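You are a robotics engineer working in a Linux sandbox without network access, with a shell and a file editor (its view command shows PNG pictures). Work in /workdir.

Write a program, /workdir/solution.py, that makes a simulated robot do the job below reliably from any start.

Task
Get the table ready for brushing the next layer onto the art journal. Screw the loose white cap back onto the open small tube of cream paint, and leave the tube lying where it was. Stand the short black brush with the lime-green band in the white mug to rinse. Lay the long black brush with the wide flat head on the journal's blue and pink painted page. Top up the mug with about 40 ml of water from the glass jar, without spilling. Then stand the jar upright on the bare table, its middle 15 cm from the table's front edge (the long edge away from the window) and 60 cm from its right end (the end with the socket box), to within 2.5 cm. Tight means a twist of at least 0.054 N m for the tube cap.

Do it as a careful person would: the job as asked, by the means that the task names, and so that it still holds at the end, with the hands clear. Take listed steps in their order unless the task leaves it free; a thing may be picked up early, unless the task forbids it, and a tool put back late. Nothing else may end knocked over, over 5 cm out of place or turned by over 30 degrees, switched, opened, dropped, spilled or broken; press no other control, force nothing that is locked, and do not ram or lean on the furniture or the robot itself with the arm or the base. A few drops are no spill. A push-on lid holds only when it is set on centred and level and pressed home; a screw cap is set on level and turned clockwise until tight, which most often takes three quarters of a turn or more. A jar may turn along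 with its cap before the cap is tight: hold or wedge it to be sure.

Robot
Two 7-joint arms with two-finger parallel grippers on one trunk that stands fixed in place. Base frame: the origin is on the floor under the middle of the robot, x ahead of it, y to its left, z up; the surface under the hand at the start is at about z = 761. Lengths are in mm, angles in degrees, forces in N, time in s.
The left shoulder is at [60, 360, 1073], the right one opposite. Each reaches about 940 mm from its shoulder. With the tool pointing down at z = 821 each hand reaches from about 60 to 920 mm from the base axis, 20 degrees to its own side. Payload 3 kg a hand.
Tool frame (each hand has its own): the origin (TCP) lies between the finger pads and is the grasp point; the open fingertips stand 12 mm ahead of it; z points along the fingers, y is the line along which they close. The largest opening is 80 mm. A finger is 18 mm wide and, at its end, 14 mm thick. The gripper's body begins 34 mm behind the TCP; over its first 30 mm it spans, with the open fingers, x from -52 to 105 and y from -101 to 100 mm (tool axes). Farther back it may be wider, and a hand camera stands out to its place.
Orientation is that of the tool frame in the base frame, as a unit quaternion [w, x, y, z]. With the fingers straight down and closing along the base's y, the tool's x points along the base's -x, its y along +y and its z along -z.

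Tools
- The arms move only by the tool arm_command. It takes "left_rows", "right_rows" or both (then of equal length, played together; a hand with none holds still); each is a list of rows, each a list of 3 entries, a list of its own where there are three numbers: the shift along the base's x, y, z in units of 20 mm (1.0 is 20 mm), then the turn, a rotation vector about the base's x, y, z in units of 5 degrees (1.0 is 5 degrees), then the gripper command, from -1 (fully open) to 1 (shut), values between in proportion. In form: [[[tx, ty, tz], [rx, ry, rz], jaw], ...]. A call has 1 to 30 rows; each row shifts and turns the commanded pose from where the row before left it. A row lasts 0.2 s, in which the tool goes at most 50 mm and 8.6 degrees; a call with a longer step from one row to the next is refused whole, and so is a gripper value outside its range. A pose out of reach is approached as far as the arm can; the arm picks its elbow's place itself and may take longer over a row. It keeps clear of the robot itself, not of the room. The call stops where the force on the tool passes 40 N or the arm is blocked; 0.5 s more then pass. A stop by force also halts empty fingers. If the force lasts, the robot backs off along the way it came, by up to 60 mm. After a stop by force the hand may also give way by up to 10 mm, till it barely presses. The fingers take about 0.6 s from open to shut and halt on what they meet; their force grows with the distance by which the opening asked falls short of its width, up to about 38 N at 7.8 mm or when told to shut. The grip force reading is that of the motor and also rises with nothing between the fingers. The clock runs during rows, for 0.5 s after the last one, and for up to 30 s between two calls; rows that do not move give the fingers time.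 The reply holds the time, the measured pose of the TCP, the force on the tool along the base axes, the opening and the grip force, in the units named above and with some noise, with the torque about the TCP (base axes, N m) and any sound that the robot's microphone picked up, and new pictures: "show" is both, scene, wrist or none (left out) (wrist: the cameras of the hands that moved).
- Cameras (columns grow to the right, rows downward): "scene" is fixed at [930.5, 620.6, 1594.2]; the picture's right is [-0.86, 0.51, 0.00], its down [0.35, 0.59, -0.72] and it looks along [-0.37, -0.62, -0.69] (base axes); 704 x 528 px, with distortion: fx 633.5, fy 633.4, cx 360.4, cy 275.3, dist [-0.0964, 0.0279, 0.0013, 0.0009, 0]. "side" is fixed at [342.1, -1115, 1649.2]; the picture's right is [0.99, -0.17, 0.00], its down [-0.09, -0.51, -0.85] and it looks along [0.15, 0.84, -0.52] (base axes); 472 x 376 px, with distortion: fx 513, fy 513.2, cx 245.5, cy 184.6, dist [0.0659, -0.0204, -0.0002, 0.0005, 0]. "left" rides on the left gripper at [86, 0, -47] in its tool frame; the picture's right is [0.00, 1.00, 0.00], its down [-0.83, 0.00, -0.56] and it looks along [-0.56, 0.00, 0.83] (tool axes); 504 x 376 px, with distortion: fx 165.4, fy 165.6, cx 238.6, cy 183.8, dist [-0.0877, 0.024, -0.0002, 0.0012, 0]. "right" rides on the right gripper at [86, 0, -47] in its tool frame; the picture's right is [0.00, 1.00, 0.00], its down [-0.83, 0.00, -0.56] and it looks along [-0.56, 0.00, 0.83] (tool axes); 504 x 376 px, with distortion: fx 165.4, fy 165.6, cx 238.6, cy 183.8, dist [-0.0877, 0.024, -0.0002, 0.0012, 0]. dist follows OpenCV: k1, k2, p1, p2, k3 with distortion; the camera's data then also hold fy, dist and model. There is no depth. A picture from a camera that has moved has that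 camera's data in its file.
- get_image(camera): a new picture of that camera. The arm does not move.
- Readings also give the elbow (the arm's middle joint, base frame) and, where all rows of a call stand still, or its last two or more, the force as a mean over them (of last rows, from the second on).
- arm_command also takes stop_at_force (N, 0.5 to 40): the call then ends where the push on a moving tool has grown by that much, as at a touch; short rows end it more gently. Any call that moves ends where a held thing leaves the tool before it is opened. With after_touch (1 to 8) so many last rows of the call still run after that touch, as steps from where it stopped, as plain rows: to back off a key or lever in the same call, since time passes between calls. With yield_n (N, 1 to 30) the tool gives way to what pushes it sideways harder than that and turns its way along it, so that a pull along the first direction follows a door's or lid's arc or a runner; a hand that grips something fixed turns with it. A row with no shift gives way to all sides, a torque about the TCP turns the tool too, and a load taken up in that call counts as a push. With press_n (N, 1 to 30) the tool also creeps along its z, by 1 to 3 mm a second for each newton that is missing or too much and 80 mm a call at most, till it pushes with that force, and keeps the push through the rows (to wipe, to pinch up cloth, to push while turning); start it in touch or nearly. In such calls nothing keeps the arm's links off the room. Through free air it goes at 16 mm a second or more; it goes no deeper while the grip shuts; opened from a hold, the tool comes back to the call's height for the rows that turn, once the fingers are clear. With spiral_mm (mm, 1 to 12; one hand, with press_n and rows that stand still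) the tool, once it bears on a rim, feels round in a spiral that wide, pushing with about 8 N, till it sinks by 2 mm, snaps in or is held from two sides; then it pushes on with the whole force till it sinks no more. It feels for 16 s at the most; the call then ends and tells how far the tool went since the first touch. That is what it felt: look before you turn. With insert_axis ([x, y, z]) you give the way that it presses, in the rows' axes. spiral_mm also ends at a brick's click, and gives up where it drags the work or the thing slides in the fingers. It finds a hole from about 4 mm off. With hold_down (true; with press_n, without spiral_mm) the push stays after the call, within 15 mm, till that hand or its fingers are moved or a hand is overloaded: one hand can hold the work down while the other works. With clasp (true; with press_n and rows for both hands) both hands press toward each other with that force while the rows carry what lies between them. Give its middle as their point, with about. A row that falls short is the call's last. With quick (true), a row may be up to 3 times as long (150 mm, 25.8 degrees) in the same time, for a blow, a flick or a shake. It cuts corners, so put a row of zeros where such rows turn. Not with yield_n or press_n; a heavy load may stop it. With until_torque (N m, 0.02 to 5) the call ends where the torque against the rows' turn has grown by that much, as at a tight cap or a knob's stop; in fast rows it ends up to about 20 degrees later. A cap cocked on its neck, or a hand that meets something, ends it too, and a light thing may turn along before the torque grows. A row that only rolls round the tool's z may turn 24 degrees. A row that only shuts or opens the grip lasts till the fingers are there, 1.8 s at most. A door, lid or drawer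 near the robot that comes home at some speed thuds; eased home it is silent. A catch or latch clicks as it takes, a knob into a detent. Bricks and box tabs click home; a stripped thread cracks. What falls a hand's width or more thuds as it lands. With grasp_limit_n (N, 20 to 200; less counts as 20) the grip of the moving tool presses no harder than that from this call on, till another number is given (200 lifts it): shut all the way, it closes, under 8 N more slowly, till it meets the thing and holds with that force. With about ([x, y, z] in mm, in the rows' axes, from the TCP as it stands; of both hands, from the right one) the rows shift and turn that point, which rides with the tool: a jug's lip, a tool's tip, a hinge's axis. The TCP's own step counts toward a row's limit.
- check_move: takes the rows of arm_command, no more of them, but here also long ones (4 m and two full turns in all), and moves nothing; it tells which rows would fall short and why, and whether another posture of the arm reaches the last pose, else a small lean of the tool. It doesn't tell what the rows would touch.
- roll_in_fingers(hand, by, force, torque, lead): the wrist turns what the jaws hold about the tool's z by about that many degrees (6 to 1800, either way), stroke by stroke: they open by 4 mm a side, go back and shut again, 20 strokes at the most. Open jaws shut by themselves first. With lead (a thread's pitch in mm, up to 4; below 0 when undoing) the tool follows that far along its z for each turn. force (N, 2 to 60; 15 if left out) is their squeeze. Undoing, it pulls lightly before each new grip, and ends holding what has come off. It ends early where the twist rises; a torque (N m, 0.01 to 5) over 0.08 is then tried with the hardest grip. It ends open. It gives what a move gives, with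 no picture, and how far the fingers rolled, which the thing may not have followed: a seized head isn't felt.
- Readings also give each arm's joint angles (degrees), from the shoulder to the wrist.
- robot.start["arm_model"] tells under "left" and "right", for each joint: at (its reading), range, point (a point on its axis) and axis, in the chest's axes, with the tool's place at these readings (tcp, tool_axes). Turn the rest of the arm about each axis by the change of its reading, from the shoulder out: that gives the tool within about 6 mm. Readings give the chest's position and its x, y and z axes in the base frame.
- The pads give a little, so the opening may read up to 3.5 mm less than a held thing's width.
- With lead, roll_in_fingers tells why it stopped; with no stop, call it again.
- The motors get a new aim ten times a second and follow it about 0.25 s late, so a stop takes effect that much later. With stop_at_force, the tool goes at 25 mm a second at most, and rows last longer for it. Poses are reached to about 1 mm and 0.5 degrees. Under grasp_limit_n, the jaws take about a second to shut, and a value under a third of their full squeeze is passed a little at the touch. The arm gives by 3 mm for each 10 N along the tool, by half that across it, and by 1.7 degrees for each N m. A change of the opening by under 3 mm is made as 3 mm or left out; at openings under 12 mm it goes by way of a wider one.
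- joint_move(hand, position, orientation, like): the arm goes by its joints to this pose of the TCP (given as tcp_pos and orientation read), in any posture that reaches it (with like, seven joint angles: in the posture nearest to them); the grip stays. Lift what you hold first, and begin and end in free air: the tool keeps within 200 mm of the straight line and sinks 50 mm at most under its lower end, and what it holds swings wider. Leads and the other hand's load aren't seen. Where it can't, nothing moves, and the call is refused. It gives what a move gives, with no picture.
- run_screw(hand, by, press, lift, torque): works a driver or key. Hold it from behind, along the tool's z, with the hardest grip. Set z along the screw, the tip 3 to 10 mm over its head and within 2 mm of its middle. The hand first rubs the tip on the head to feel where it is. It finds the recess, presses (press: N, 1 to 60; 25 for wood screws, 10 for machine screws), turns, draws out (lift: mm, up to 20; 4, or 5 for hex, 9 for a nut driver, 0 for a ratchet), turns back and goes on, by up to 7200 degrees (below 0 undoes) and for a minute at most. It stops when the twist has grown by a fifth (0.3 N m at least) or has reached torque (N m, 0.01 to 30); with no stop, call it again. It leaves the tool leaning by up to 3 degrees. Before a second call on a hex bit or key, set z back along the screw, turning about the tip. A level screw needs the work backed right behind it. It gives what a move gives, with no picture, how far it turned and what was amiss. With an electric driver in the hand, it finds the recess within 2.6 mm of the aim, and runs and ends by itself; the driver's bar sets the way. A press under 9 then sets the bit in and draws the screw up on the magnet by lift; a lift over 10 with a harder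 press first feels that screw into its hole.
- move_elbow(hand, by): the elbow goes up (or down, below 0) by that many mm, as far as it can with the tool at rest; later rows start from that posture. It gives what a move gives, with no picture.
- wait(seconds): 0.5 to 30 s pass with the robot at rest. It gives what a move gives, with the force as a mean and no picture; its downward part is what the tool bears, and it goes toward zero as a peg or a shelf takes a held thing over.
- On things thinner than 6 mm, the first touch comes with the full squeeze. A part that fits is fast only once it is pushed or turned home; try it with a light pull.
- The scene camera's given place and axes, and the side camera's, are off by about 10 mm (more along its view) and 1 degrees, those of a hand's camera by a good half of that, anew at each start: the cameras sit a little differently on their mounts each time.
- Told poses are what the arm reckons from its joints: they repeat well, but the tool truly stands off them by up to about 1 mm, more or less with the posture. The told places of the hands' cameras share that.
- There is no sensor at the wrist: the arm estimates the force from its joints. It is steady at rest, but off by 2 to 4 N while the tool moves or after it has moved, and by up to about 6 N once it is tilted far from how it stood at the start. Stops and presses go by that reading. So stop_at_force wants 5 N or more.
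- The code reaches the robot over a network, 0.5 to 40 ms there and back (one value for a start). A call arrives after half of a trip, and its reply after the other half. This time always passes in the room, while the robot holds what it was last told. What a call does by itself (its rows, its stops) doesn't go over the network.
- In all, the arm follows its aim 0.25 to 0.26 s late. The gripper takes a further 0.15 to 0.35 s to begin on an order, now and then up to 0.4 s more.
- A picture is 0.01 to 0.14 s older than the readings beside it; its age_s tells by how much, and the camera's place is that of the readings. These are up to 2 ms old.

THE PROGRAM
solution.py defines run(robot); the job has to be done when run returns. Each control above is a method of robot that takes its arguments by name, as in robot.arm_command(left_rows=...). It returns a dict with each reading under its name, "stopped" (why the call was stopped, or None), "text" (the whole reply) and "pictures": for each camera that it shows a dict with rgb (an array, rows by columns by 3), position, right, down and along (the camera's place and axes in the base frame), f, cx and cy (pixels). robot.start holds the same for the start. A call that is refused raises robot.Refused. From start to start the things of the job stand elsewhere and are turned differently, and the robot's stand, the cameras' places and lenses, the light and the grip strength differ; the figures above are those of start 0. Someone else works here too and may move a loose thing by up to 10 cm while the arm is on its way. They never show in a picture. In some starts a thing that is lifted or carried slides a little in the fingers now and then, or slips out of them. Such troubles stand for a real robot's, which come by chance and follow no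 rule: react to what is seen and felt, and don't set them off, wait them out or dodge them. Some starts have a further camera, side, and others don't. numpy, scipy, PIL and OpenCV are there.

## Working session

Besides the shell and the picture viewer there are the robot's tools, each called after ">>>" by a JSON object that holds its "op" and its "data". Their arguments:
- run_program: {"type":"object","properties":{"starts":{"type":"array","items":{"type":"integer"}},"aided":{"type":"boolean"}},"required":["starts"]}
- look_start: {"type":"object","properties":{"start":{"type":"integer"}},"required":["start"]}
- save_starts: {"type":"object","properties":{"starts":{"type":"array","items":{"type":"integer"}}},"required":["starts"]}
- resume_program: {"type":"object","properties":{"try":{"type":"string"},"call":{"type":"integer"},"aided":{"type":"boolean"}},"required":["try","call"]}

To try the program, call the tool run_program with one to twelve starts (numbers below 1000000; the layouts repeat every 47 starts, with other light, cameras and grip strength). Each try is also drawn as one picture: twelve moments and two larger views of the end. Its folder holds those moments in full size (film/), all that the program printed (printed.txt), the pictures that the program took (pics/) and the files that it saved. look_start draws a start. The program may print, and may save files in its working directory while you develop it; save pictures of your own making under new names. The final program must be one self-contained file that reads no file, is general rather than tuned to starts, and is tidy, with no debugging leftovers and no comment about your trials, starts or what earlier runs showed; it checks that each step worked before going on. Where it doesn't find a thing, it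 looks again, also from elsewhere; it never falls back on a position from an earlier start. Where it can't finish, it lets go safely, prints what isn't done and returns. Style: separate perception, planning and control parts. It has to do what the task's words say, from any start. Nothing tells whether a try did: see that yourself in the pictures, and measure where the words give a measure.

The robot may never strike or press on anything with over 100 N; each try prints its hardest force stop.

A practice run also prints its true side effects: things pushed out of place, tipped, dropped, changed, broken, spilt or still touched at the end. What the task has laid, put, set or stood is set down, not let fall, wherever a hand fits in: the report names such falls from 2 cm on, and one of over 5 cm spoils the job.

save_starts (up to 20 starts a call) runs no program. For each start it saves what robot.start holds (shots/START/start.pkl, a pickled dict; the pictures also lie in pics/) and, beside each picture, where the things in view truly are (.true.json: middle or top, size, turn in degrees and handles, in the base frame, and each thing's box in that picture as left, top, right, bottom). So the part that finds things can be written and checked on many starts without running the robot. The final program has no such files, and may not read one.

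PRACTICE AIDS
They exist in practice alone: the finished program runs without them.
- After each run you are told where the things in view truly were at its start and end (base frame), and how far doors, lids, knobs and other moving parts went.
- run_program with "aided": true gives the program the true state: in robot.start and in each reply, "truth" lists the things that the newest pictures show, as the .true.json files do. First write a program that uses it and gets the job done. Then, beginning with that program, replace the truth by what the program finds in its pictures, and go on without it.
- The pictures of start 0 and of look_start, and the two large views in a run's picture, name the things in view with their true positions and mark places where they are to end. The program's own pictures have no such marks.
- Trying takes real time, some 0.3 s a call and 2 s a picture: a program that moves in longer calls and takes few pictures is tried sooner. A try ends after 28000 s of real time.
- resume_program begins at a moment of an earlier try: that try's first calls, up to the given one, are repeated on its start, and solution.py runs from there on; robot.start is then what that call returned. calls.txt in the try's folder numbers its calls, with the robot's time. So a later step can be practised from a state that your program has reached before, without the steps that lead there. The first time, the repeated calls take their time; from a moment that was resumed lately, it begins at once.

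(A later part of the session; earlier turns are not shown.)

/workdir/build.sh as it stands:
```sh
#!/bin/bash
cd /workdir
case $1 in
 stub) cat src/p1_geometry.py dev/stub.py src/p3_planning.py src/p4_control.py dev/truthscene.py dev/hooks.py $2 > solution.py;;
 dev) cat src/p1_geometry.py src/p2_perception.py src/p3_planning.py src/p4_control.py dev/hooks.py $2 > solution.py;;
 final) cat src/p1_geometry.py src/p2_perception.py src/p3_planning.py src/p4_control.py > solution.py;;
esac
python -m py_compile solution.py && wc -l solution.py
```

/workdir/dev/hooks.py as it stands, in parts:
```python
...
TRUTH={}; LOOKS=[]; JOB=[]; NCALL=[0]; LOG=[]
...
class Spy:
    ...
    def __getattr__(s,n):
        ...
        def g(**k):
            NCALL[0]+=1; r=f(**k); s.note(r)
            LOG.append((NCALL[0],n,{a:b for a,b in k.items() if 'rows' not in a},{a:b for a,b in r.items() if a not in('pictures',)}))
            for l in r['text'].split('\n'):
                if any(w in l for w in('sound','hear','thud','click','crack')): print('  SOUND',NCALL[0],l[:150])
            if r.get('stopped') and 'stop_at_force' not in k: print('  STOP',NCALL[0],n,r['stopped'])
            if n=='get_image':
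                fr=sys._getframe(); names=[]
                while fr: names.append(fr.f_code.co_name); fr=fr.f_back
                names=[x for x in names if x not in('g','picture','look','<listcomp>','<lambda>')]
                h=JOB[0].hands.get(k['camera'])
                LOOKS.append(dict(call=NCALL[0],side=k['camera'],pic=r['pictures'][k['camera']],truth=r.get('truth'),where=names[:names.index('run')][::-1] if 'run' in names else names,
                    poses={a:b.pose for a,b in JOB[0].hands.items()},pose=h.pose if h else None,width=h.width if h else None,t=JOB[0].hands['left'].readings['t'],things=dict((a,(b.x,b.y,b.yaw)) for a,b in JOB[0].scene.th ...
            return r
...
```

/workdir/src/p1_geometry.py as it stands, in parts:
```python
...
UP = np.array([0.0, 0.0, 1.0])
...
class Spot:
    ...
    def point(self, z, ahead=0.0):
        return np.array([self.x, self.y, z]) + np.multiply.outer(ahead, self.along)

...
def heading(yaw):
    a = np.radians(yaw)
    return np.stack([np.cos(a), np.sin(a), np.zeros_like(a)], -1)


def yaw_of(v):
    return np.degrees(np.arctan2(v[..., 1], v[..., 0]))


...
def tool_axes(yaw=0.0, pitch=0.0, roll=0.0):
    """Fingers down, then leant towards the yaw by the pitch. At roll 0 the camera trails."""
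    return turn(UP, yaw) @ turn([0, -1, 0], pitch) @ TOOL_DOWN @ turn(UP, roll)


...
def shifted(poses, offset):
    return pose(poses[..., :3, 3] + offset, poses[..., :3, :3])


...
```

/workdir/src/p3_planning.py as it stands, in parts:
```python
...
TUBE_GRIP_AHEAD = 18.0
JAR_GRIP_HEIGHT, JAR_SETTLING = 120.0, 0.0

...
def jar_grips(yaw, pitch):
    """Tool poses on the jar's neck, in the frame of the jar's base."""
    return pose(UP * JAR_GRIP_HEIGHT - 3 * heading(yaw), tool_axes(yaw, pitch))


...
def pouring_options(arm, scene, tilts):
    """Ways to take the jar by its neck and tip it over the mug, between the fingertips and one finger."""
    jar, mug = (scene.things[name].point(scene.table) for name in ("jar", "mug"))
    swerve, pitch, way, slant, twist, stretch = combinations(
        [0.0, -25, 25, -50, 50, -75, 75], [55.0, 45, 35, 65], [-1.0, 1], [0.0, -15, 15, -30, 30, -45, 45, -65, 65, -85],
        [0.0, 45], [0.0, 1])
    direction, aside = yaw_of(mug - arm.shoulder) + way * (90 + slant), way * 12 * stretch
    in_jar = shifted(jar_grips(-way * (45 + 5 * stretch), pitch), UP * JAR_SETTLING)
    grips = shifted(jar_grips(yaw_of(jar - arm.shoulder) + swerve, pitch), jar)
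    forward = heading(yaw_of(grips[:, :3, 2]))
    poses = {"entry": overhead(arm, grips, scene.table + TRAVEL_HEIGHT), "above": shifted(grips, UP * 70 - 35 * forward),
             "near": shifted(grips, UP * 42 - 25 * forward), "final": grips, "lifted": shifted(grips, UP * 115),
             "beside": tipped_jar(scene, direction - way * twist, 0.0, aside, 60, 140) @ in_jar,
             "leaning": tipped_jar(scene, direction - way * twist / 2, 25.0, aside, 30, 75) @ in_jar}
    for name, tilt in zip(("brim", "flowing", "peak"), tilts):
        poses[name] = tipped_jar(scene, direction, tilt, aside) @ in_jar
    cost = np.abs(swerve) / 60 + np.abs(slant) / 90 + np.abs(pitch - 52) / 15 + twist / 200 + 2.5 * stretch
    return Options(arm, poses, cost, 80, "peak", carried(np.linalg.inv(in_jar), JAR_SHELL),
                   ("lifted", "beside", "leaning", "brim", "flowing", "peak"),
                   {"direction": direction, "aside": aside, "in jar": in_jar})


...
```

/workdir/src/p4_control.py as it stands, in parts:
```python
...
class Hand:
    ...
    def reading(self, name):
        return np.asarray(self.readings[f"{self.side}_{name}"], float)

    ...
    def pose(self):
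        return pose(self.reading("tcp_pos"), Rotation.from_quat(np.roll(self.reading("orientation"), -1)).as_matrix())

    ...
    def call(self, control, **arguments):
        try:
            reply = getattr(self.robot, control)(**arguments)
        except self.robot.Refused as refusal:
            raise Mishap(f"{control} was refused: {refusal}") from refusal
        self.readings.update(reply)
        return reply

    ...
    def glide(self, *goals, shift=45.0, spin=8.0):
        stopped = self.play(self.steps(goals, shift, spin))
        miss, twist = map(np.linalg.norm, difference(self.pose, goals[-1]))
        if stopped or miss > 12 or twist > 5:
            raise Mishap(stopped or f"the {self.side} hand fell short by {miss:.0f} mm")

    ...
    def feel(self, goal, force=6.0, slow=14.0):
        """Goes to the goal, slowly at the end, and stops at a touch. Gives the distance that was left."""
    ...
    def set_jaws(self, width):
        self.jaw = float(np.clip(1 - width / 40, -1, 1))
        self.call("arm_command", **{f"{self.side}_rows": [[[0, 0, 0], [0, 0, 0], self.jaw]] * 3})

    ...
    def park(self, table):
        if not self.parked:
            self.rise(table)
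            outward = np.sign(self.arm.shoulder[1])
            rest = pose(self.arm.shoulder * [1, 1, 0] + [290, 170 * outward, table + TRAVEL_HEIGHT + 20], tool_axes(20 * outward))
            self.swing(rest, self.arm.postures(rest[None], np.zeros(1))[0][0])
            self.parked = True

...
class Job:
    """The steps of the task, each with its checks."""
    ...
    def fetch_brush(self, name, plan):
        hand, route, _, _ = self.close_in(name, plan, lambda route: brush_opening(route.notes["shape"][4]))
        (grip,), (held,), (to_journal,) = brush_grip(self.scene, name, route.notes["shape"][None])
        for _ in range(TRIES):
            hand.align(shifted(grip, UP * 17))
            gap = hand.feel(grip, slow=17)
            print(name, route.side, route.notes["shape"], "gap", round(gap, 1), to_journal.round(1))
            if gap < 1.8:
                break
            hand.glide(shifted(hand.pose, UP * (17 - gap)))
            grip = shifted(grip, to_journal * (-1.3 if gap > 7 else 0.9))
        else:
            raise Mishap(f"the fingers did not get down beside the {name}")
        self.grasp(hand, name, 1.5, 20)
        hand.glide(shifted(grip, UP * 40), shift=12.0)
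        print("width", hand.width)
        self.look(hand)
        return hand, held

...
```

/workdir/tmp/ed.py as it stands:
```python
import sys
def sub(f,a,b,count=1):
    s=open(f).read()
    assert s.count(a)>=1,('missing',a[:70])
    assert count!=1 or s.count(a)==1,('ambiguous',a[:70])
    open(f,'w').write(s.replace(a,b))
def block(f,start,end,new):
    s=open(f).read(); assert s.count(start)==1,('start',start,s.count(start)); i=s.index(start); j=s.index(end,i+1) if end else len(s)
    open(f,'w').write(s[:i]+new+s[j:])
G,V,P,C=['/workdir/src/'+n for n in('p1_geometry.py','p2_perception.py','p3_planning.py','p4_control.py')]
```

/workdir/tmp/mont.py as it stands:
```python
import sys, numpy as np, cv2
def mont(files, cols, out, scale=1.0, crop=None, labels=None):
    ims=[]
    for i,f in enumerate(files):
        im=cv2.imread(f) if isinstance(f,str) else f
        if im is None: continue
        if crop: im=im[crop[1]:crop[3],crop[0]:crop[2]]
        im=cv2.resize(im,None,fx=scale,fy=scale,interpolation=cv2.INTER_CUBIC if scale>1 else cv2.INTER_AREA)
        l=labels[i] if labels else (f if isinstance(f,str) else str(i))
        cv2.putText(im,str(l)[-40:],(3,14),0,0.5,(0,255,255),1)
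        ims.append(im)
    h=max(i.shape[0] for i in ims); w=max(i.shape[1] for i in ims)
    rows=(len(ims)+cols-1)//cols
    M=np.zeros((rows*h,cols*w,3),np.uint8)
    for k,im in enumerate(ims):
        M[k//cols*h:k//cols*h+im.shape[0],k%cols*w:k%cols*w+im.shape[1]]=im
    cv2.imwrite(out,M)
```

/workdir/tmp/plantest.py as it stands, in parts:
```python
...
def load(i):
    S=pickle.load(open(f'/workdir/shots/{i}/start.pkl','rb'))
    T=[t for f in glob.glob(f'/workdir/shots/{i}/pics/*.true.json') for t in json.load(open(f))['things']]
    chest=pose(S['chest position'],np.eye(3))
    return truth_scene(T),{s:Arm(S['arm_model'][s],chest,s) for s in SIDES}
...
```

View /workdir/runs/010_start0/film.png

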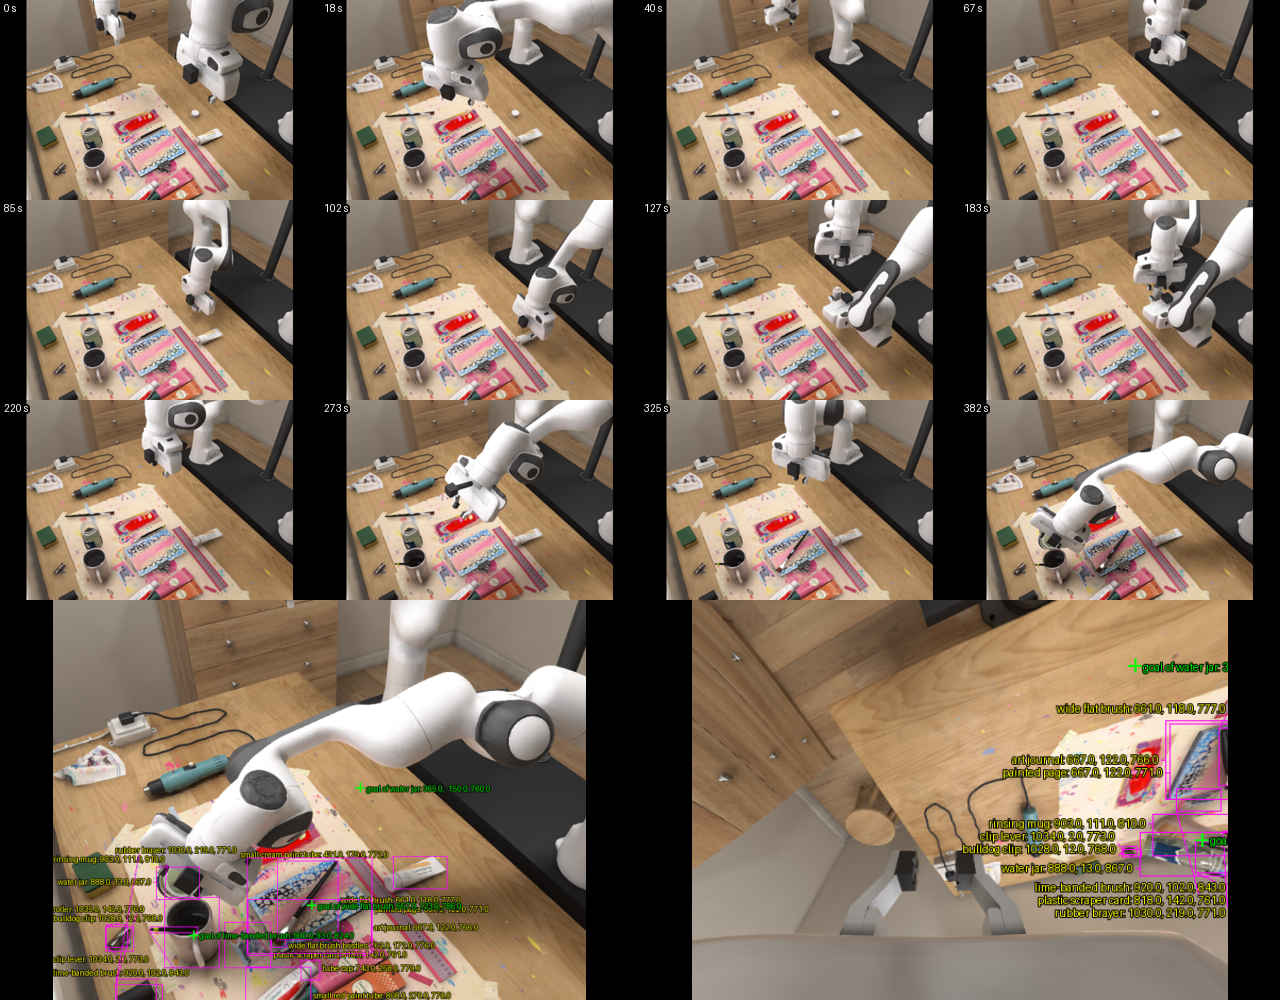

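```bash
cd /workdir; ls -d runs/010*; cat > tmp/lg.py <<'EOF'
import pickle,sys,glob,numpy as np
sys.path.insert(0,'/workdir/tmp')
from mont import mont
def rundir(n):
    n=str(n).split('_'); return glob.glob(f'/workdir/runs/{int(n[0]):03d}_'+(f'start{n[1]}' if len(n)>1 else '*'))[0]
def looks(n): return pickle.load(open(rundir(n)+'/looks.pkl','rb'))
def calls(n): return pickle.load(open(rundir(n)+'/log.pkl','rb'))
def log(n,a=0,b=9999,side='left',thing=None):
    for c,name,k,r in calls(n):
        if a<=c<=b and name not in('get_image','wait'):
            t=[(x['centre'],x['yaw'],x['tilt']) for x in r.get('truth') or [] if thing and thing in x['name'] and 'tilt' in x and 'bristles' not in x['name']]
            print(c,name[:5],r.get('t'),r.get(side+'_tcp_pos'),'w',r.get(side+'_grip_width'),r.get(side+'_grip_force'),'F',r.get(side+'_ft_force'),(r.get('stopped') or '')[:30],*t)
def track(n,thing):
    o=None
    for c,name,k,r in calls(n):
        for x in r.get('truth') or []:
            if x['name']==thing:
                s=(x['centre'],x['yaw'],x['tilt'])
                if s!=o: print(c,name[:5],r.get('t'),*s)
                o=s
def index(n):
    print(' '.join(f"{i}:{l['call']}{l['side'][0]}-{l['where'][-1][:9]}" for i,l in enumerate(looks(n))))
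def sheet(n,sel,cols=3,scale=1,crop=None,out='/workdir/tmp/m1.png'):
    L=looks(n); L=[L[i] for i in sel] if not callable(sel) else [l for l in L if sel(l)]
    mont([np.ascontiguousarray(l['pic']['rgb'][:,:,::-1]) for l in L],cols,out,scale,crop,[f"{l['call']} {l['side'][0]} {l['where'][-1]}" for l in L])
EOF
cd tmp; python -c "
from lg import *
track('10_0','rinsing mug'); index('10_0'); log('10_21',126,141,'left','lime')"
```

```text
runs/010_start0
runs/010_start21
1 joint 2.4 [902.0, 108.0, 810.0] -10.0 0
217 arm_c 378.7 [902.0, 109.0, 810.0] -10.0 0
218 arm_c 379.5 [903.0, 110.0, 810.0] -9.0 0
220 arm_c 381.1 [903.0, 111.0, 810.0] -9.0 0
0:5l-survey 1:8l-survey 2:11l-survey 3:14l-survey 4:19l-survey 5:25r-survey 6:28r-survey 7:31r-survey 8:34r-survey 9:37r-survey 10:42r-survey 11:48r-close_in 12:51r-close_in 13:60r-screw_cap 14:67l-close_in 15:70l-close_in 16:79l-screw_cap 17:83l-screw_cap 18:87r-screw_cap 19:90r-screw_cap 20:93r-screw_cap 21:103r-screw_cap 22:109l-screw_cap 23:115l-screw_cap 24:121l-close_in 25:124l-close_in 26:136l-fetch_bru 27:141l-close_in 28:145l-stand_sho 29:149l-stand_sho 30:152l-stand_sho 31:159r-close_in 32:162r-close_in 33:170r-fetch_bru 34:175r-lay_down 35:181r-lay_down 36:188l-close_in 37:191l-close_in 38:197l-pour_and_ 39:204l-pour_and_ 40:207l-pour_and_ 41:210l-pour_and_ 42:213l-pour_and_ 43:216l-pour_and_ 44:222l-pour_and_
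126 arm_c 242.5 [578.4, 20.3, 790.5] w 22.3 0.1 F [0.9, -1.4, -0.3]  ([638.0, 29.0, 766.0], 1.0, 1)
127 arm_c 243.2 [579.0, 19.2, 791.3] w 22.3 0.1 F [1.4, -1.2, 0.0]  ([638.0, 29.0, 766.0], 1.0, 1)
128 arm_c 244.0 [579.0, 19.5, 789.8] w 22.3 0.1 F [1.1, -0.8, 0.5]  ([638.0, 29.0, 766.0], 1.0, 1)
129 arm_c 244.7 [577.6, 19.9, 791.2] w 22.3 0.2 F [1.1, -0.6, 1.0]  ([638.0, 29.0, 766.0], 1.0, 1)
130 arm_c 247.4 [578.9, 19.8, 782.5] w 22.3 0.1 F [0.5, -0.3, 0.8] stopped in row 11 (left hand): ([638.0, 29.0, 766.0], 1.0, 1)
131 arm_c 248.2 [578.8, 19.8, 790.7] w 22.3 0.0 F [0.4, -0.4, 0.3]  ([638.0, 29.0, 766.0], 1.0, 1)
132 arm_c 248.9 [579.2, 19.1, 790.7] w 22.3 0.1 F [0.7, 0.3, 1.1]  ([638.0, 29.0, 766.0], 1.0, 1)
133 arm_c 249.7 [577.9, 17.7, 790.8] w 22.3 0.0 F [1.0, -0.7, 0.9]  ([638.0, 29.0, 766.0], 1.0, 1)
134 arm_c 250.4 [579.2, 18.8, 790.6] w 22.3 0.0 F [0.9, -1.1, 1.1]  ([638.0, 29.0, 766.0], 1.0, 1)
135 arm_c 253.8 [579.2, 18.2, 775.7] w 22.3 0.1 F [-1.1, 0.5, 4.4]  ([638.0, 29.0, 766.0], 3.0, 1)
136 arm_c 254.5 [578.9, 18.7, 789.6] w 22.3 0.0 F [1.6, -1.1, -0.7]  ([638.0, 29.0, 766.0], 3.0, 1)
137 arm_c 255.3 [579.0, 18.6, 790.9] w 22.3 0.0 F [1.3, -0.9, -0.6]  ([638.0, 29.0, 766.0], 3.0, 1)
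138 arm_c 256.0 [578.3, 19.6, 790.6] w 22.3 0.1 F [0.3, -0.6, -0.3]  ([638.0, 29.0, 766.0], 3.0, 1)
139 arm_c 256.8 [579.2, 19.4, 790.4] w 22.3 0.0 F [0.5, -1.3, -0.2]  ([638.0, 29.0, 766.0], 3.0, 1)
140 arm_c 260.1 [579.2, 19.1, 775.7] w 22.3 0.2 F [0.0, 0.4, 3.6]  ([638.0, 29.0, 766.0], 3.0, 1)
141 arm_c 260.9 [578.6, 19.3, 789.1] w 22.3 0.2 F [0.9, -1.1, 0.7]  ([638.0, 29.0, 766.0], 3.0, 1)
```

```bash
cd /workdir/tmp; cat >> lg.py <<'EOF'
from scipy.spatial.transform import Rotation as Rot
def inhand(n,side,thing,a=0,b=9999):
    for c,name,k,r in calls(n):
        if a<=c<=b and name not in('get_image',):
            for x in r.get('truth') or []:
                if x['name']==thing:
                    R=Rot.from_quat(np.roll(r[side+'_orientation'],-1)).as_matrix(); p=np.array(r[side+'_tcp_pos'])
                    print(c,name[:5],r['t'],p,'in hand',(R.T@(np.array(x['centre'])-p)).round(1),'tilt',x['tilt'],'yaw',x['yaw'],'w',r[side+'_grip_width'],'F',r[side+'_ft_force'],'T',r[side+'_wrist_torque'])
EOF
python -c "
from lg import *
inhand('10_0','left','water jar',200,222)
print([t for t in looks('10_0')[36]['truth'] if 'jar' in t['name'] or 'palette' in t['name'] or 'journal' in t['name']])
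sheet('10_0',[38,39,40,41,42,43,44,27,28],3)"
```

```text
200 arm_c 355.1 [869.5 -31.9 906.7] in hand [65.3  0.2 49.1] tilt 0 yaw 26.0 w 80.2 F [2.4, 2.1, 0.7] T [0.01, 0.17, -0.04]
201 arm_c 357.1 [869.2 -31.9 884.6] in hand [47.2  0.2 36.5] tilt 0 yaw 26.0 w 80.2 F [2.3, 3.3, -0.9] T [-0.13, 0.06, -0.23]
202 arm_c 358.6 [869.7 -31.1 881. ] in hand [44.3 -0.7 34.4] tilt 0 yaw 26.0 w 80.2 F [2.6, 2.7, 0.7] T [-0.1, 0.01, -0.12]
203 wait 359.6 [869.7 -31.2 881.2] in hand [44.5 -0.6 34.5] tilt 0 yaw 26.0 w 80.2 F [2.6, 2.6, 0.8] T [-0.09, 0.01, -0.12]
205 arm_c 361.7 [869.5 -31.6 881.3] in hand [44.6 -0.2 34.5] tilt 0 yaw 26.0 w 62.3 F [2.2, 2.1, 0.6] T [-0.07, 0.06, -0.18]
206 wait 362.7 [869.5 -31.6 881.3] in hand [44.6 -0.2 34.5] tilt 0 yaw 26.0 w 62.3 F [2.2, 2.0, 0.6] T [-0.06, 0.05, -0.18]
208 arm_c 364.3 [869.  -31.6 896. ] in hand [44.8  0.  35.4] tilt 0 yaw 27.0 w 62.3 F [0.8, 2.4, -4.0] T [-0.03, -0.02, -0.05]
209 wait 365.4 [869.1 -31.6 895.9] in hand [44.7 -0.  35.3] tilt 0 yaw 27.0 w 62.3 F [0.9, 2.5, -4.0] T [-0.02, -0.02, -0.06]
211 arm_c 369.1 [818.5  52.9 989.6] in hand [44.9 -0.3 34.6] tilt 0 yaw 35.0 w 62.3 F [1.7, 0.0, -1.3] T [0.23, 0.24, 0.17]
212 wait 370.1 [818.4  52.6 989.2] in hand [44.6  0.  34.4] tilt 0 yaw 35.0 w 62.3 F [1.6, 0.0, -1.5] T [0.21, 0.24, 0.13]
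214 arm_c 373.5 [857.3  46.7 938.1] in hand [40.5  0.5 41.7] tilt 19 yaw 58.0 w 61.9 F [2.6, 1.0, -3.9] T [0.04, 0.14, -0.05]
215 wait 374.6 [857.6  46.8 937.9] in hand [39.8  0.3 42. ] tilt 19 yaw 58.0 w 61.9 F [2.7, 1.1, -4.0] T [0.02, 0.14, -0.02]
217 arm_c 378.7 [883.8  51.7 911.7] in hand [32.2  0.8 49.6] tilt 41 yaw 85.0 w 61.2 F [0.1, 1.3, 1.9] T [-0.21, 0.22, -0.22]
218 arm_c 379.5 [884.6  53.3 911.6] in hand [32.4 -0.1 49. ] tilt 41 yaw 85.0 w 61.2 F [0.4, -1.0, 5.0] T [-0.22, 0.2, -0.09]
219 arm_c 380.2 [885.   53.4 911.6] in hand [32.4 -0.1 49. ] tilt 41 yaw 85.0 w 61.2 F [-0.5, -1.7, 6.3] T [-0.17, 0.27, -0.02]
220 arm_c 381.1 [885.3  53.4 910.7] in hand [33.1  0.7 49.5] tilt 41 yaw 85.0 w 61.2 F [0.1, -2.2, 8.0] T [-0.25, 0.31, -0.02]
221 wait 382.2 [885.4  53.4 910.5] in hand [33.1  0.7 49.3] tilt 41 yaw 85.0 w 61.2 F [0.4, -1.7, 7.0] T [-0.25, 0.22, -0.08]
[{'name': 'art journal', 'centre': [667.0, 122.0, 766.0], 'size': [148.0, 210.0, 9.0], 'yaw': -89.0, 'tilt': 0, 'foot_top_z': [761.0, 771.0]}, {'name': 'water jar', 'centre': [872.0, -33.0, 825.0], 'size': [73.0, 71.0, 128.0], 'yaw': 26.0, 'tilt': 0, 'foot_top_z': [761.0, 889.0]}, {'name': 'paint palette', 'centre': [658.0, -49.0, 762.0], 'size': [96.0, 226.0, 2.0], 'yaw': -93.0, 'tilt': 0, 'foot_top_z': [761.0, 763.0]}]
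```

View /workdir/tmp/m1.png

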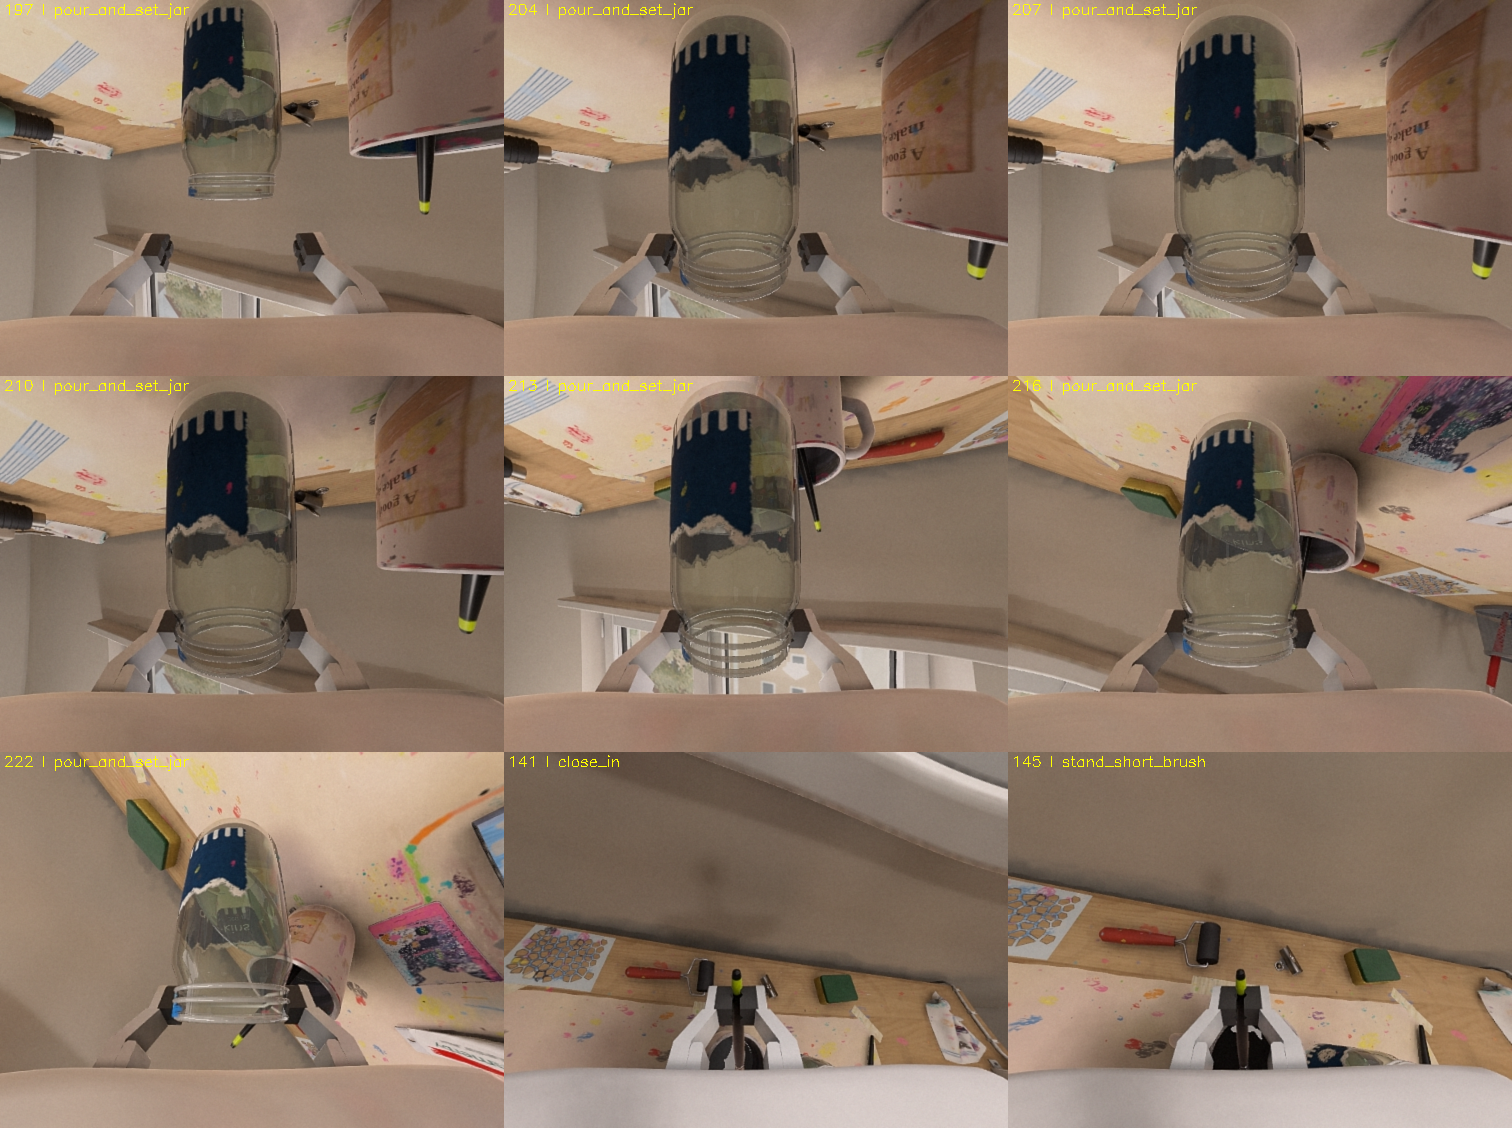

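```bash
cd /workdir; cat tmp/exp_pour.py; cat runs/007*/printed.txt | cut -c1-260; ls runs/007*
```

```text
def run(robot):
    b=Bot(robot)
    import builtins
    T={t['name']:t for t in robot.start['truth']}
    J=np.array(T['water jar']['centre'][:2]+[761.]); M=np.append(mugc(T['rinsing mug']),858)
    b.move('left',[500,400,1100],toolR())
    head=20; R=toolR(head,55); hd=rot([0,0,1],head)[:,0]
    g=J+[0,0,120]-3*hd
    def look(tag):
        for i,(back,up) in enumerate([(40,70),(20,45),(45,25)]):
            b.move('right',g-hd*back+[0,0,up],R); b.pic('right',f'lev{tag}{i}',.5)
    b.move('right',g-hd*100+[0,0,100],R)
    look('a')
    b.move('right',g-R[:,2]*40,R); b.move('right',g,R,step=10)
    b.grip('right',1); b.move('right',g+[0,0,40],R,step=10); show(b.pic('right','held'),['jar'])
    p,Rl=lookR(M+[-60,170,110],M+[0,-10,20]); b.move('left',p,Rl)
    gam=110; u=rot([0,0,1],gam)[:,0]; w=rot([0,0,1],gam)[:,1]
    R0=rot([0,0,1],gam-45-head)
    def pose(th,L=None):
        if L is None: L=M-u*15+[0,0,max(22,4+28/np.tan(np.radians(th))+7.5/np.sin(np.radians(th)))]
        Q=rot(w,th); base=L-Q@(28*u+[0,0,128]); return base+Q@R0@(g-J),Q@R0@R
    b.move('right',*pose(0,M-u*70+[0,0,70]),step=20,turn=4)
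    b.move('right',*pose(30,M-u*35+[0,0,50]),step=10,turn=3)
    b.move('right',*pose(45),step=10,turn=3)
    b.move('right',*pose(55),step=10,turn=2); show(b.pic('right','t55',1),['jar'])
    def play(ths):
        p0,Q0=b.pose('right'); rows=[]
        for th in ths:
            p,Q=pose(th); rows.append([list((p-p0)/20),list(np.degrees(Rot.from_matrix(Q@Q0.T).as_rotvec())/5),1]); p0,Q0=p,Q
        t0=b.last['t']; b.last=robot.arm_command(right_rows=rows); print('play',len(rows),b.last['t']-t0,b.last['stopped'])
    play([61,68,74,74,74,74,74,74,67,60,55])
    show(b.pic('right','t55b',0),['jar']); b.pic('left','after')
    b.move('right',*pose(45),step=10,turn=3)
    b.move('right',*pose(30,M-u*35+[0,0,50]),step=10,turn=3)
    b.move('right',*pose(0,M-u*70+[0,0,70]),step=20,turn=4)
    b.move('right',g+[0,0,30],R,step=20,turn=4)
    show(b.pic('right','held2'),['jar'])
    b.move('right',g,R,step=5); b.grip('right',-1)
    b.move('right',g-R[:,2]*50,R)
    look('b')
right grip 61.9 28.1
      water jar [802.0, -148.0, 860.0] 9.0 1 {}
      water jar [845.0, -73.0, 876.0] 41.0 55 {}
play 11 2.8000000000000007 None
      water jar [844.0, -74.0, 877.0] 41.0 55 {}
      water jar [803.0, -146.0, 850.0] 11.0 0 {}
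right move [ 802. -148.  881.] err [-0.3  0.4  5.4] 0.63 [2.2, 49.4, 18.3, 102.2, 7.9, -25.5, -21.5] t 42.0
right grip 79.8 0.1
right move [ 764. -162.  910.] err [-0.2 -0.4 -6.1] 0.47 [-0.8, 42.2, 20.0, 113.3, 7.1, -28.5, -20.3] t 44.5
after.pkl
calls.txt
film
film.png
held.pkl
held2.pkl
leva0.pkl
leva1.pkl
leva2.pkl
levb0.pkl
levb1.pkl
levb2.pkl
pics
printed.txt
solution.py
t55.pkl
t55b.pkl
```

```bash
cd /workdir; cat > tmp/x1.py <<'EOF'

def _run(robot):
    job=Job(robot); h=job.hands['right']; job.hands['left'].park(761.)
    def jar(): 
        t=TRUTH['water jar']; return np.array(t['centre']),t['tilt']
    J=jar()[0]*[1,1,0]+UP*761
    yaw=float(yaw_of(J-h.arm.shoulder))
    h.glide(pose(J+UP*260-heading(yaw)*100,tool_axes(yaw,40)))
    for z,pitch,short in [(120,55,3),(123,55,3),(126,55,3),(117,55,3),(114,55,6),(120,55,-1),(120,35,3),(120,70,5),(124,35,0)]:
        h.call('get_image',camera='right'); J=jar()[0]*[1,1,0]+UP*761
        g=pose(J+UP*z-short*heading(yaw),tool_axes(yaw,pitch))
        h.set_jaws(80); h.glide(shifted(g,UP*30)); 
        gap=h.feel(g,slow=3); h.set_jaws(0); w=h.width; f=float(h.reading('grip_force'))
        up=shifted(g,UP*30); h.glide(up,shift=8.); h.call('wait',seconds=.5); c0=jar()[0]; F=h.reading('ft_force')[2]
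        o=[]
        for a in (20,42):
            h.glide(pose(up[:3,3],tool_axes(yaw,pitch-a)),spin=3.); h.call('wait',seconds=1.); o.append((jar()[1],h.width))
        h.glide(pose(up[:3,3],tool_axes(yaw,pitch-42+jar()[1])),spin=3.)
        h.feel(shifted(h.pose,-UP*36),slow=14); h.set_jaws(80); h.glide(shifted(h.pose,UP*40))
        print(z,pitch,short,'gap',round(gap,1),'w',w,f,'Fz',F,'rose',c0[2]-825,o)
EOF
./build.sh stub tmp/x1.py
```

```text
1237 solution.py
```

>>> {"op": "run_program", "data": {"starts": [0], "aided": true}}

```text
start 0: the program ran to its end; ended at 21 s after 13 calls; force stops 0; side effects: jar is still touched; picture: runs/011_start0/film.png
truly, at the start (base frame, mm): small cream paint tube middle [430.0, 180.0, 772.0], turned -90.0 degrees; lime-banded brush middle [638.0, 29.0, 766.0], turned 1.0 degrees; rinsing mug middle [902.0, 108.0, 810.0], turned -10.0 degrees; wide flat brush middle [841.0, -218.0, 767.0], turned 156.0 degrees; art journal middle [667.0, 122.0, 766.0], turned -89.0 degrees; water jar middle [872.0, -33.0, 825.0], turned 26.0 degrees; table front top [345.0, 100.0, 760.0], turned -90.0 degrees; heat tool switch middle [736.0, -371.0, 816.0], slid to 0.0 (shut 0.0, open 12.0); wide flat brush bristles middle [736.0, -171.0, 766.0], turned to 0.1 degrees (shut -45.0, open 45.0); heat tool middle [742.0, -371.0, 786.0], turned 2.0 degrees; red paint dab middle [663.0, -71.0, 765.0], slid to -0.0 (shut 0.0, open 1.0); pink paint dab middle [636.0, -71.0, 765.0], slid to -0.0 (shut 0.0, open 1.0); peach paint dab middle [615.0, -68.0, 765.0], slid to -0.0 (shut 0.0, open 1.0); paint palette middle [659.0, -56.0, 762.0], turned -92.0 degrees; cream paint dab middle [589.0, -62.0, 765.0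], slid to -0.0 (shut 0.0, open 1.0); clip lever middle [670.0, 201.0, 777.0], turned to -1.5 degrees (shut -31.0, open 30.0)
truly, at the end (base frame, mm): small cream paint tube middle [430.0, 180.0, 772.0], turned -90.0 degrees; lime-banded brush middle [638.0, 29.0, 766.0], turned 1.0 degrees; rinsing mug middle [902.0, 108.0, 810.0], turned -10.0 degrees; wide flat brush middle [841.0, -218.0, 767.0], turned 156.0 degrees; art journal middle [667.0, 122.0, 766.0], turned -89.0 degrees; water jar middle [857.0, -40.0, 853.0], turned 26.0 degrees; table front top [345.0, 100.0, 760.0], turned -90.0 degrees; lime-banded brush bristles middle [725.0, 31.0, 765.0], turned to 0.1 degrees (shut -45.0, open 45.0); clip lever middle [1034.0, 2.0, 773.0], turned to -31.0 degrees (shut -31.0, open 30.0); bulldog clip middle [1028.0, 12.0, 768.0], turned -60.0 degrees; plastic scraper card middle [818.0, 142.0, 761.0], turned -83.0 degrees; wide flat brush bristles middle [736.0, -171.0, 766.0], turned to 0.1 degrees (shut -45.0, open 45.0); red paint dab middle [663.0, -71.0, 765.0], slid to -0.0 (shut 0.0, open 1.0); paint palette middle [659.0, -56.0, 762.0], turned -92.0 degrees; sponge middle [1040.0, -170.0, 776.0]; pink paint dab middle [636.0, -71.0, 765.0], slid to -0.0 (shut 0.0, open 1.0)
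truly, parts that move: heat tool switch slides from 0 (shut) to 12 (open) mm: 0 at the start, 0 to 0 on the way, 0 at the end; wide flat brush bristles turns from -45 (shut) to 45 (open) degrees: 0.1 at the start, 0.1 to 0.1 on the way, 0.1 at the end; red paint dab slides from 0 (shut) to 1 (open) mm: -0 at the start, -0 to -0 on the way, -0 at the end; pink paint dab slides from 0 (shut) to 1 (open) mm: -0 at the start, -0 to -0 on the way, -0 at the end; peach paint dab slides from 0 (shut) to 1 (open) mm: -0 at the start, -0 to -0 on the way, -0 at the end; cream paint dab slides from 0 (shut) to 1 (open) mm: -0 at the start, -0 to -0 on the way, -0 at the end; clip lever turns from -31 (shut) to 30 (open) degrees: -1.5 at the start, -31 to -1.5 on the way, -31 at the end; lime-banded brush bristles turns from -45 (shut) to 45 (open) degrees: 0.1 at the start, 0.1 to 0.1 on the way, 0.1 at the end
Traceback (most recent call last):
  File "solution.py", line 1214, in run
    try: _run(Spy(robot))
         ~~~~^^^^^^^^^^^^
  File "solution.py", line 1234, in _run
    h.glide(pose(up[:3,3],tool_axes(yaw,pitch-a)),spin=3.); h.call('wait',seconds=1.); o.append((jar()[1],h.width))
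    ~~~~~~~^^^^^^^^^^^^^^^^^^^^^^^^^^^^^^^^^^^^^^^^^^^^^^^
  File "solution.py", line 834, in glide
    raise Mishap(stopped or f"the {self.side} hand fell short by {miss:.0f} mm")
<run_path>.Mishap: the right hand fell short by 3 mm
cpu 0
```

```bash
cd /workdir; cat > tmp/x1.py <<'EOF'

def _run(robot):
    job=Job(robot); h=job.hands['right']; job.hands['left'].park(761.)
    def jar(): 
        t=TRUTH['water jar']; return np.array(t['centre']),t['tilt']
    J=jar()[0]*[1,1,0]+UP*761
    yaw=float(yaw_of(J-h.arm.shoulder))
    h.glide(pose(J+UP*260-heading(yaw)*100,tool_axes(yaw,40)))
    g=pose(J+UP*120-3*heading(yaw),tool_axes(yaw,55)); h.glide(shifted(g,UP*30)); h.feel(g,slow=3); h.set_jaws(0); h.glide(shifted(g,UP*30),shift=8.)
    D=np.array([610,-220,761.])-J; h.glide(shifted(g,D+UP*30),shift=15.); h.feel(shifted(g,D-UP*3)); h.set_jaws(80); h.glide(shifted(h.pose,UP*40)); yaw=14.
    for z,pitch,short in [(120,55,3),(123,55,3),(126,55,3),(117,55,3),(114,55,6),(120,55,-1),(120,35,3),(120,65,5),(124,35,0)]:
      try:
        h.call('get_image',camera='right'); J=jar()[0]*[1,1,0]+UP*761
        g=pose(J+UP*z-short*heading(yaw),tool_axes(yaw,pitch))
        h.set_jaws(80); h.glide(shifted(g,UP*30)); 
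        gap=h.feel(g,slow=3); h.set_jaws(0); w=h.width; f=float(h.reading('grip_force'))
        up=shifted(g,UP*30); h.glide(up,shift=8.); h.call('wait',seconds=.5); c0=jar()[0]; F=h.reading('ft_force')[2]
        o=[]
        for a in (20,42):
            h.glide(pose(up[:3,3],tool_axes(yaw,pitch-a)),spin=3.); h.call('wait',seconds=1.); o.append((jar()[1],h.width))
        print(z,pitch,short,'gap',round(gap,1),'w',w,f,'Fz',F,'rose',c0[2]-825,o)
        h.glide(pose(up[:3,3],tool_axes(yaw,pitch-42+jar()[1])),spin=3.)
        h.feel(shifted(h.pose,-UP*36),slow=14); h.set_jaws(80); h.glide(shifted(h.pose,UP*40))
      except Mishap as e: print(e); break
EOF
./build.sh stub tmp/x1.py
```

```text
1241 solution.py
```

>>> {"op": "run_program", "data": {"starts": [0], "aided": true}}

```text
start 0: the program ran to its end; ended at 245 s after 142 calls; force stops 0; side effects: none; picture: runs/012_start0/film.png
truly, at the start (base frame, mm): small cream paint tube middle [430.0, 180.0, 772.0], turned -90.0 degrees; lime-banded brush middle [638.0, 29.0, 766.0], turned 1.0 degrees; rinsing mug middle [902.0, 108.0, 810.0], turned -10.0 degrees; wide flat brush middle [841.0, -218.0, 767.0], turned 156.0 degrees; art journal middle [667.0, 122.0, 766.0], turned -89.0 degrees; water jar middle [872.0, -33.0, 825.0], turned 26.0 degrees; table front top [345.0, 100.0, 760.0], turned -90.0 degrees; heat tool switch middle [736.0, -371.0, 816.0], slid to 0.0 (shut 0.0, open 12.0); wide flat brush bristles middle [736.0, -171.0, 766.0], turned to 0.1 degrees (shut -45.0, open 45.0); heat tool middle [742.0, -371.0, 786.0], turned 2.0 degrees; red paint dab middle [663.0, -71.0, 765.0], slid to -0.0 (shut 0.0, open 1.0); pink paint dab middle [636.0, -71.0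, 765.0], slid to -0.0 (shut 0.0, open 1.0); peach paint dab middle [615.0, -68.0, 765.0], slid to -0.0 (shut 0.0, open 1.0); paint palette middle [659.0, -56.0, 762.0], turned -92.0 degrees; cream paint dab middle [589.0, -62.0, 765.0], slid to -0.0 (shut 0.0, open 1.0); clip lever middle [670.0, 201.0, 777.0], turned to -1.5 degrees (shut -31.0, open 30.0)
truly, at the end (base frame, mm): small cream paint tube middle [430.0, 180.0, 772.0], turned -90.0 degrees; lime-banded brush middle [638.0, 29.0, 766.0], turned 1.0 degrees; rinsing mug middle [902.0, 108.0, 810.0], turned -10.0 degrees; wide flat brush middle [841.0, -218.0, 767.0], turned 156.0 degrees; art journal middle [667.0, 122.0, 766.0], turned -89.0 degrees; water jar middle [602.0, -227.0, 825.0], turned 41.0 degrees; table front top [345.0, 100.0, 760.0], turned -90.0 degrees; wide flat brush bristles middle [736.0, -171.0, 766.0], turned to 0.1 degrees (shut -45.0, open 45.0); heat tool switch middle [736.0, -371.0, 816.0], slid to 0.0 (shut 0.0, open 12.0); peach paint dab middle [615.0, -68.0, 765.0], slid to -0.0 (shut 0.0, open 1.0); pink paint dab middle [636.0, -71.0, 765.0], slid to -0.0 (shut 0.0, open 1.0); cream paint dab middle [589.0, -62.0, 765.0], slid to -0.0 (shut 0.0, open 1.0); red paint dab middle [663.0, -71.0, 765.0], slid to -0.0 (shut 0.0, open 1.0); paint palette middle [659.0, -56.0, 762.0], turned -92.0 degrees; heat tool middle [742.0, -371.0, 786.0], turned 2.0 degrees; lime-banded brush bristles middle [725.0, 31.0, 765.0], turned to 0.1 degrees (shut -45.0, open 45.0)
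truly, parts that move: heat tool switch slides from 0 (shut) to 12 (open) mm: 0 at the start, 0 to 0 on the way, 0 at the end; wide flat brush bristles turns from -45 (shut) to 45 (open) degrees: 0.1 at the start, 0.1 to 0.1 on the way, 0.1 at the end; red paint dab slides from 0 (shut) to 1 (open) mm: -0 at the start, -0 to -0 on the way, -0 at the end; pink paint dab slides from 0 (shut) to 1 (open) mm: -0 at the start, -0 to -0 on the way, -0 at the end; peach paint dab slides from 0 (shut) to 1 (open) mm: -0 at the start, -0 to -0 on the way, -0 at the end; cream paint dab slides from 0 (shut) to 1 (open) mm: -0 at the start, -0 to -0 on the way, -0 at the end; clip lever turns from -31 (shut) to 30 (open) degrees: -1.5 at the start, -31 to -1.5 on the way, -31 at the end; lime-banded brush bristles turns from -45 (shut) to 45 (open) degrees: 0.1 at the start, 0.1 to 0.1 on the way, 0.1 at the end
120 55 3 gap 0.0 w 63.5 38.2 Fz -4.1 rose 27.0 [(19, 61.6), (33, 60.8)]
123 55 3 gap 0.3 w 61.2 38.2 Fz -5.4 rose 28.0 [(19, 60.8), (42, 60.8)]
126 55 3 gap 0.3 w 60.8 38.1 Fz -4.6 rose 30.0 [(20, 60.8), (42, 60.8)]
117 55 3 gap 0.7 w 65.0 38.0 Fz -4.2 rose 26.0 [(10, 60.8), (32, 60.8)]
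114 55 6 gap -0.5 w 67.6 37.6 Fz -4.7 rose 21.0 [(21, 60.8), (43, 60.4)]
120 55 -1 gap 0.6 w 61.6 38.0 Fz -4.6 rose 28.0 [(20, 60.8), (42, 60.8)]
120 35 3 gap 0.3 w 63.1 37.4 Fz -5.5 rose 26.0 [(20, 60.8), (42, 60.8)]
  STOP 142 arm_command stopped in row 9 (right hand): the held thing left the tool; the commanded pose is now the measured one
stopped in row 9 (right hand): the held thing left the tool; the commanded pose is now the measured one
cpu 0
```

```bash
cd /workdir; cat > tmp/e.py <<'EOF'
import sys; sys.path.insert(0,'/workdir/tmp')
from ed import *
sub(G,'return np.array([self.x, self.y, z]) + np.multiply.outer(ahead, self.along)','return np.array([self.x, self.y, 0.0]) + np.multiply.outer(z, UP) + np.multiply.outer(ahead, self.along)')
sub(P,'JAR_GRIP_HEIGHT, JAR_SETTLING = 120.0, 0.0','JAR_GRIP_HEIGHT = 124.5')
sub(P,'return pose(UP * JAR_GRIP_HEIGHT - 3 * heading(yaw), tool_axes(yaw, pitch))','return pose(UP * JAR_GRIP_HEIGHT - heading(yaw), tool_axes(yaw, pitch))')
sub(P,'shifted(jar_grips(-way * (45 + 5 * stretch), pitch), UP * JAR_SETTLING)','jar_grips(-way * (45 + 5 * stretch), pitch)')
sub(C,'if gap < 1.8:','if gap < 3.0:')
sub('/workdir/dev/hooks.py',"{a:b for a,b in k.items() if 'rows' not in a}","k")
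EOF
python tmp/e.py; ./build.sh stub
```

```text
1217 solution.py
```

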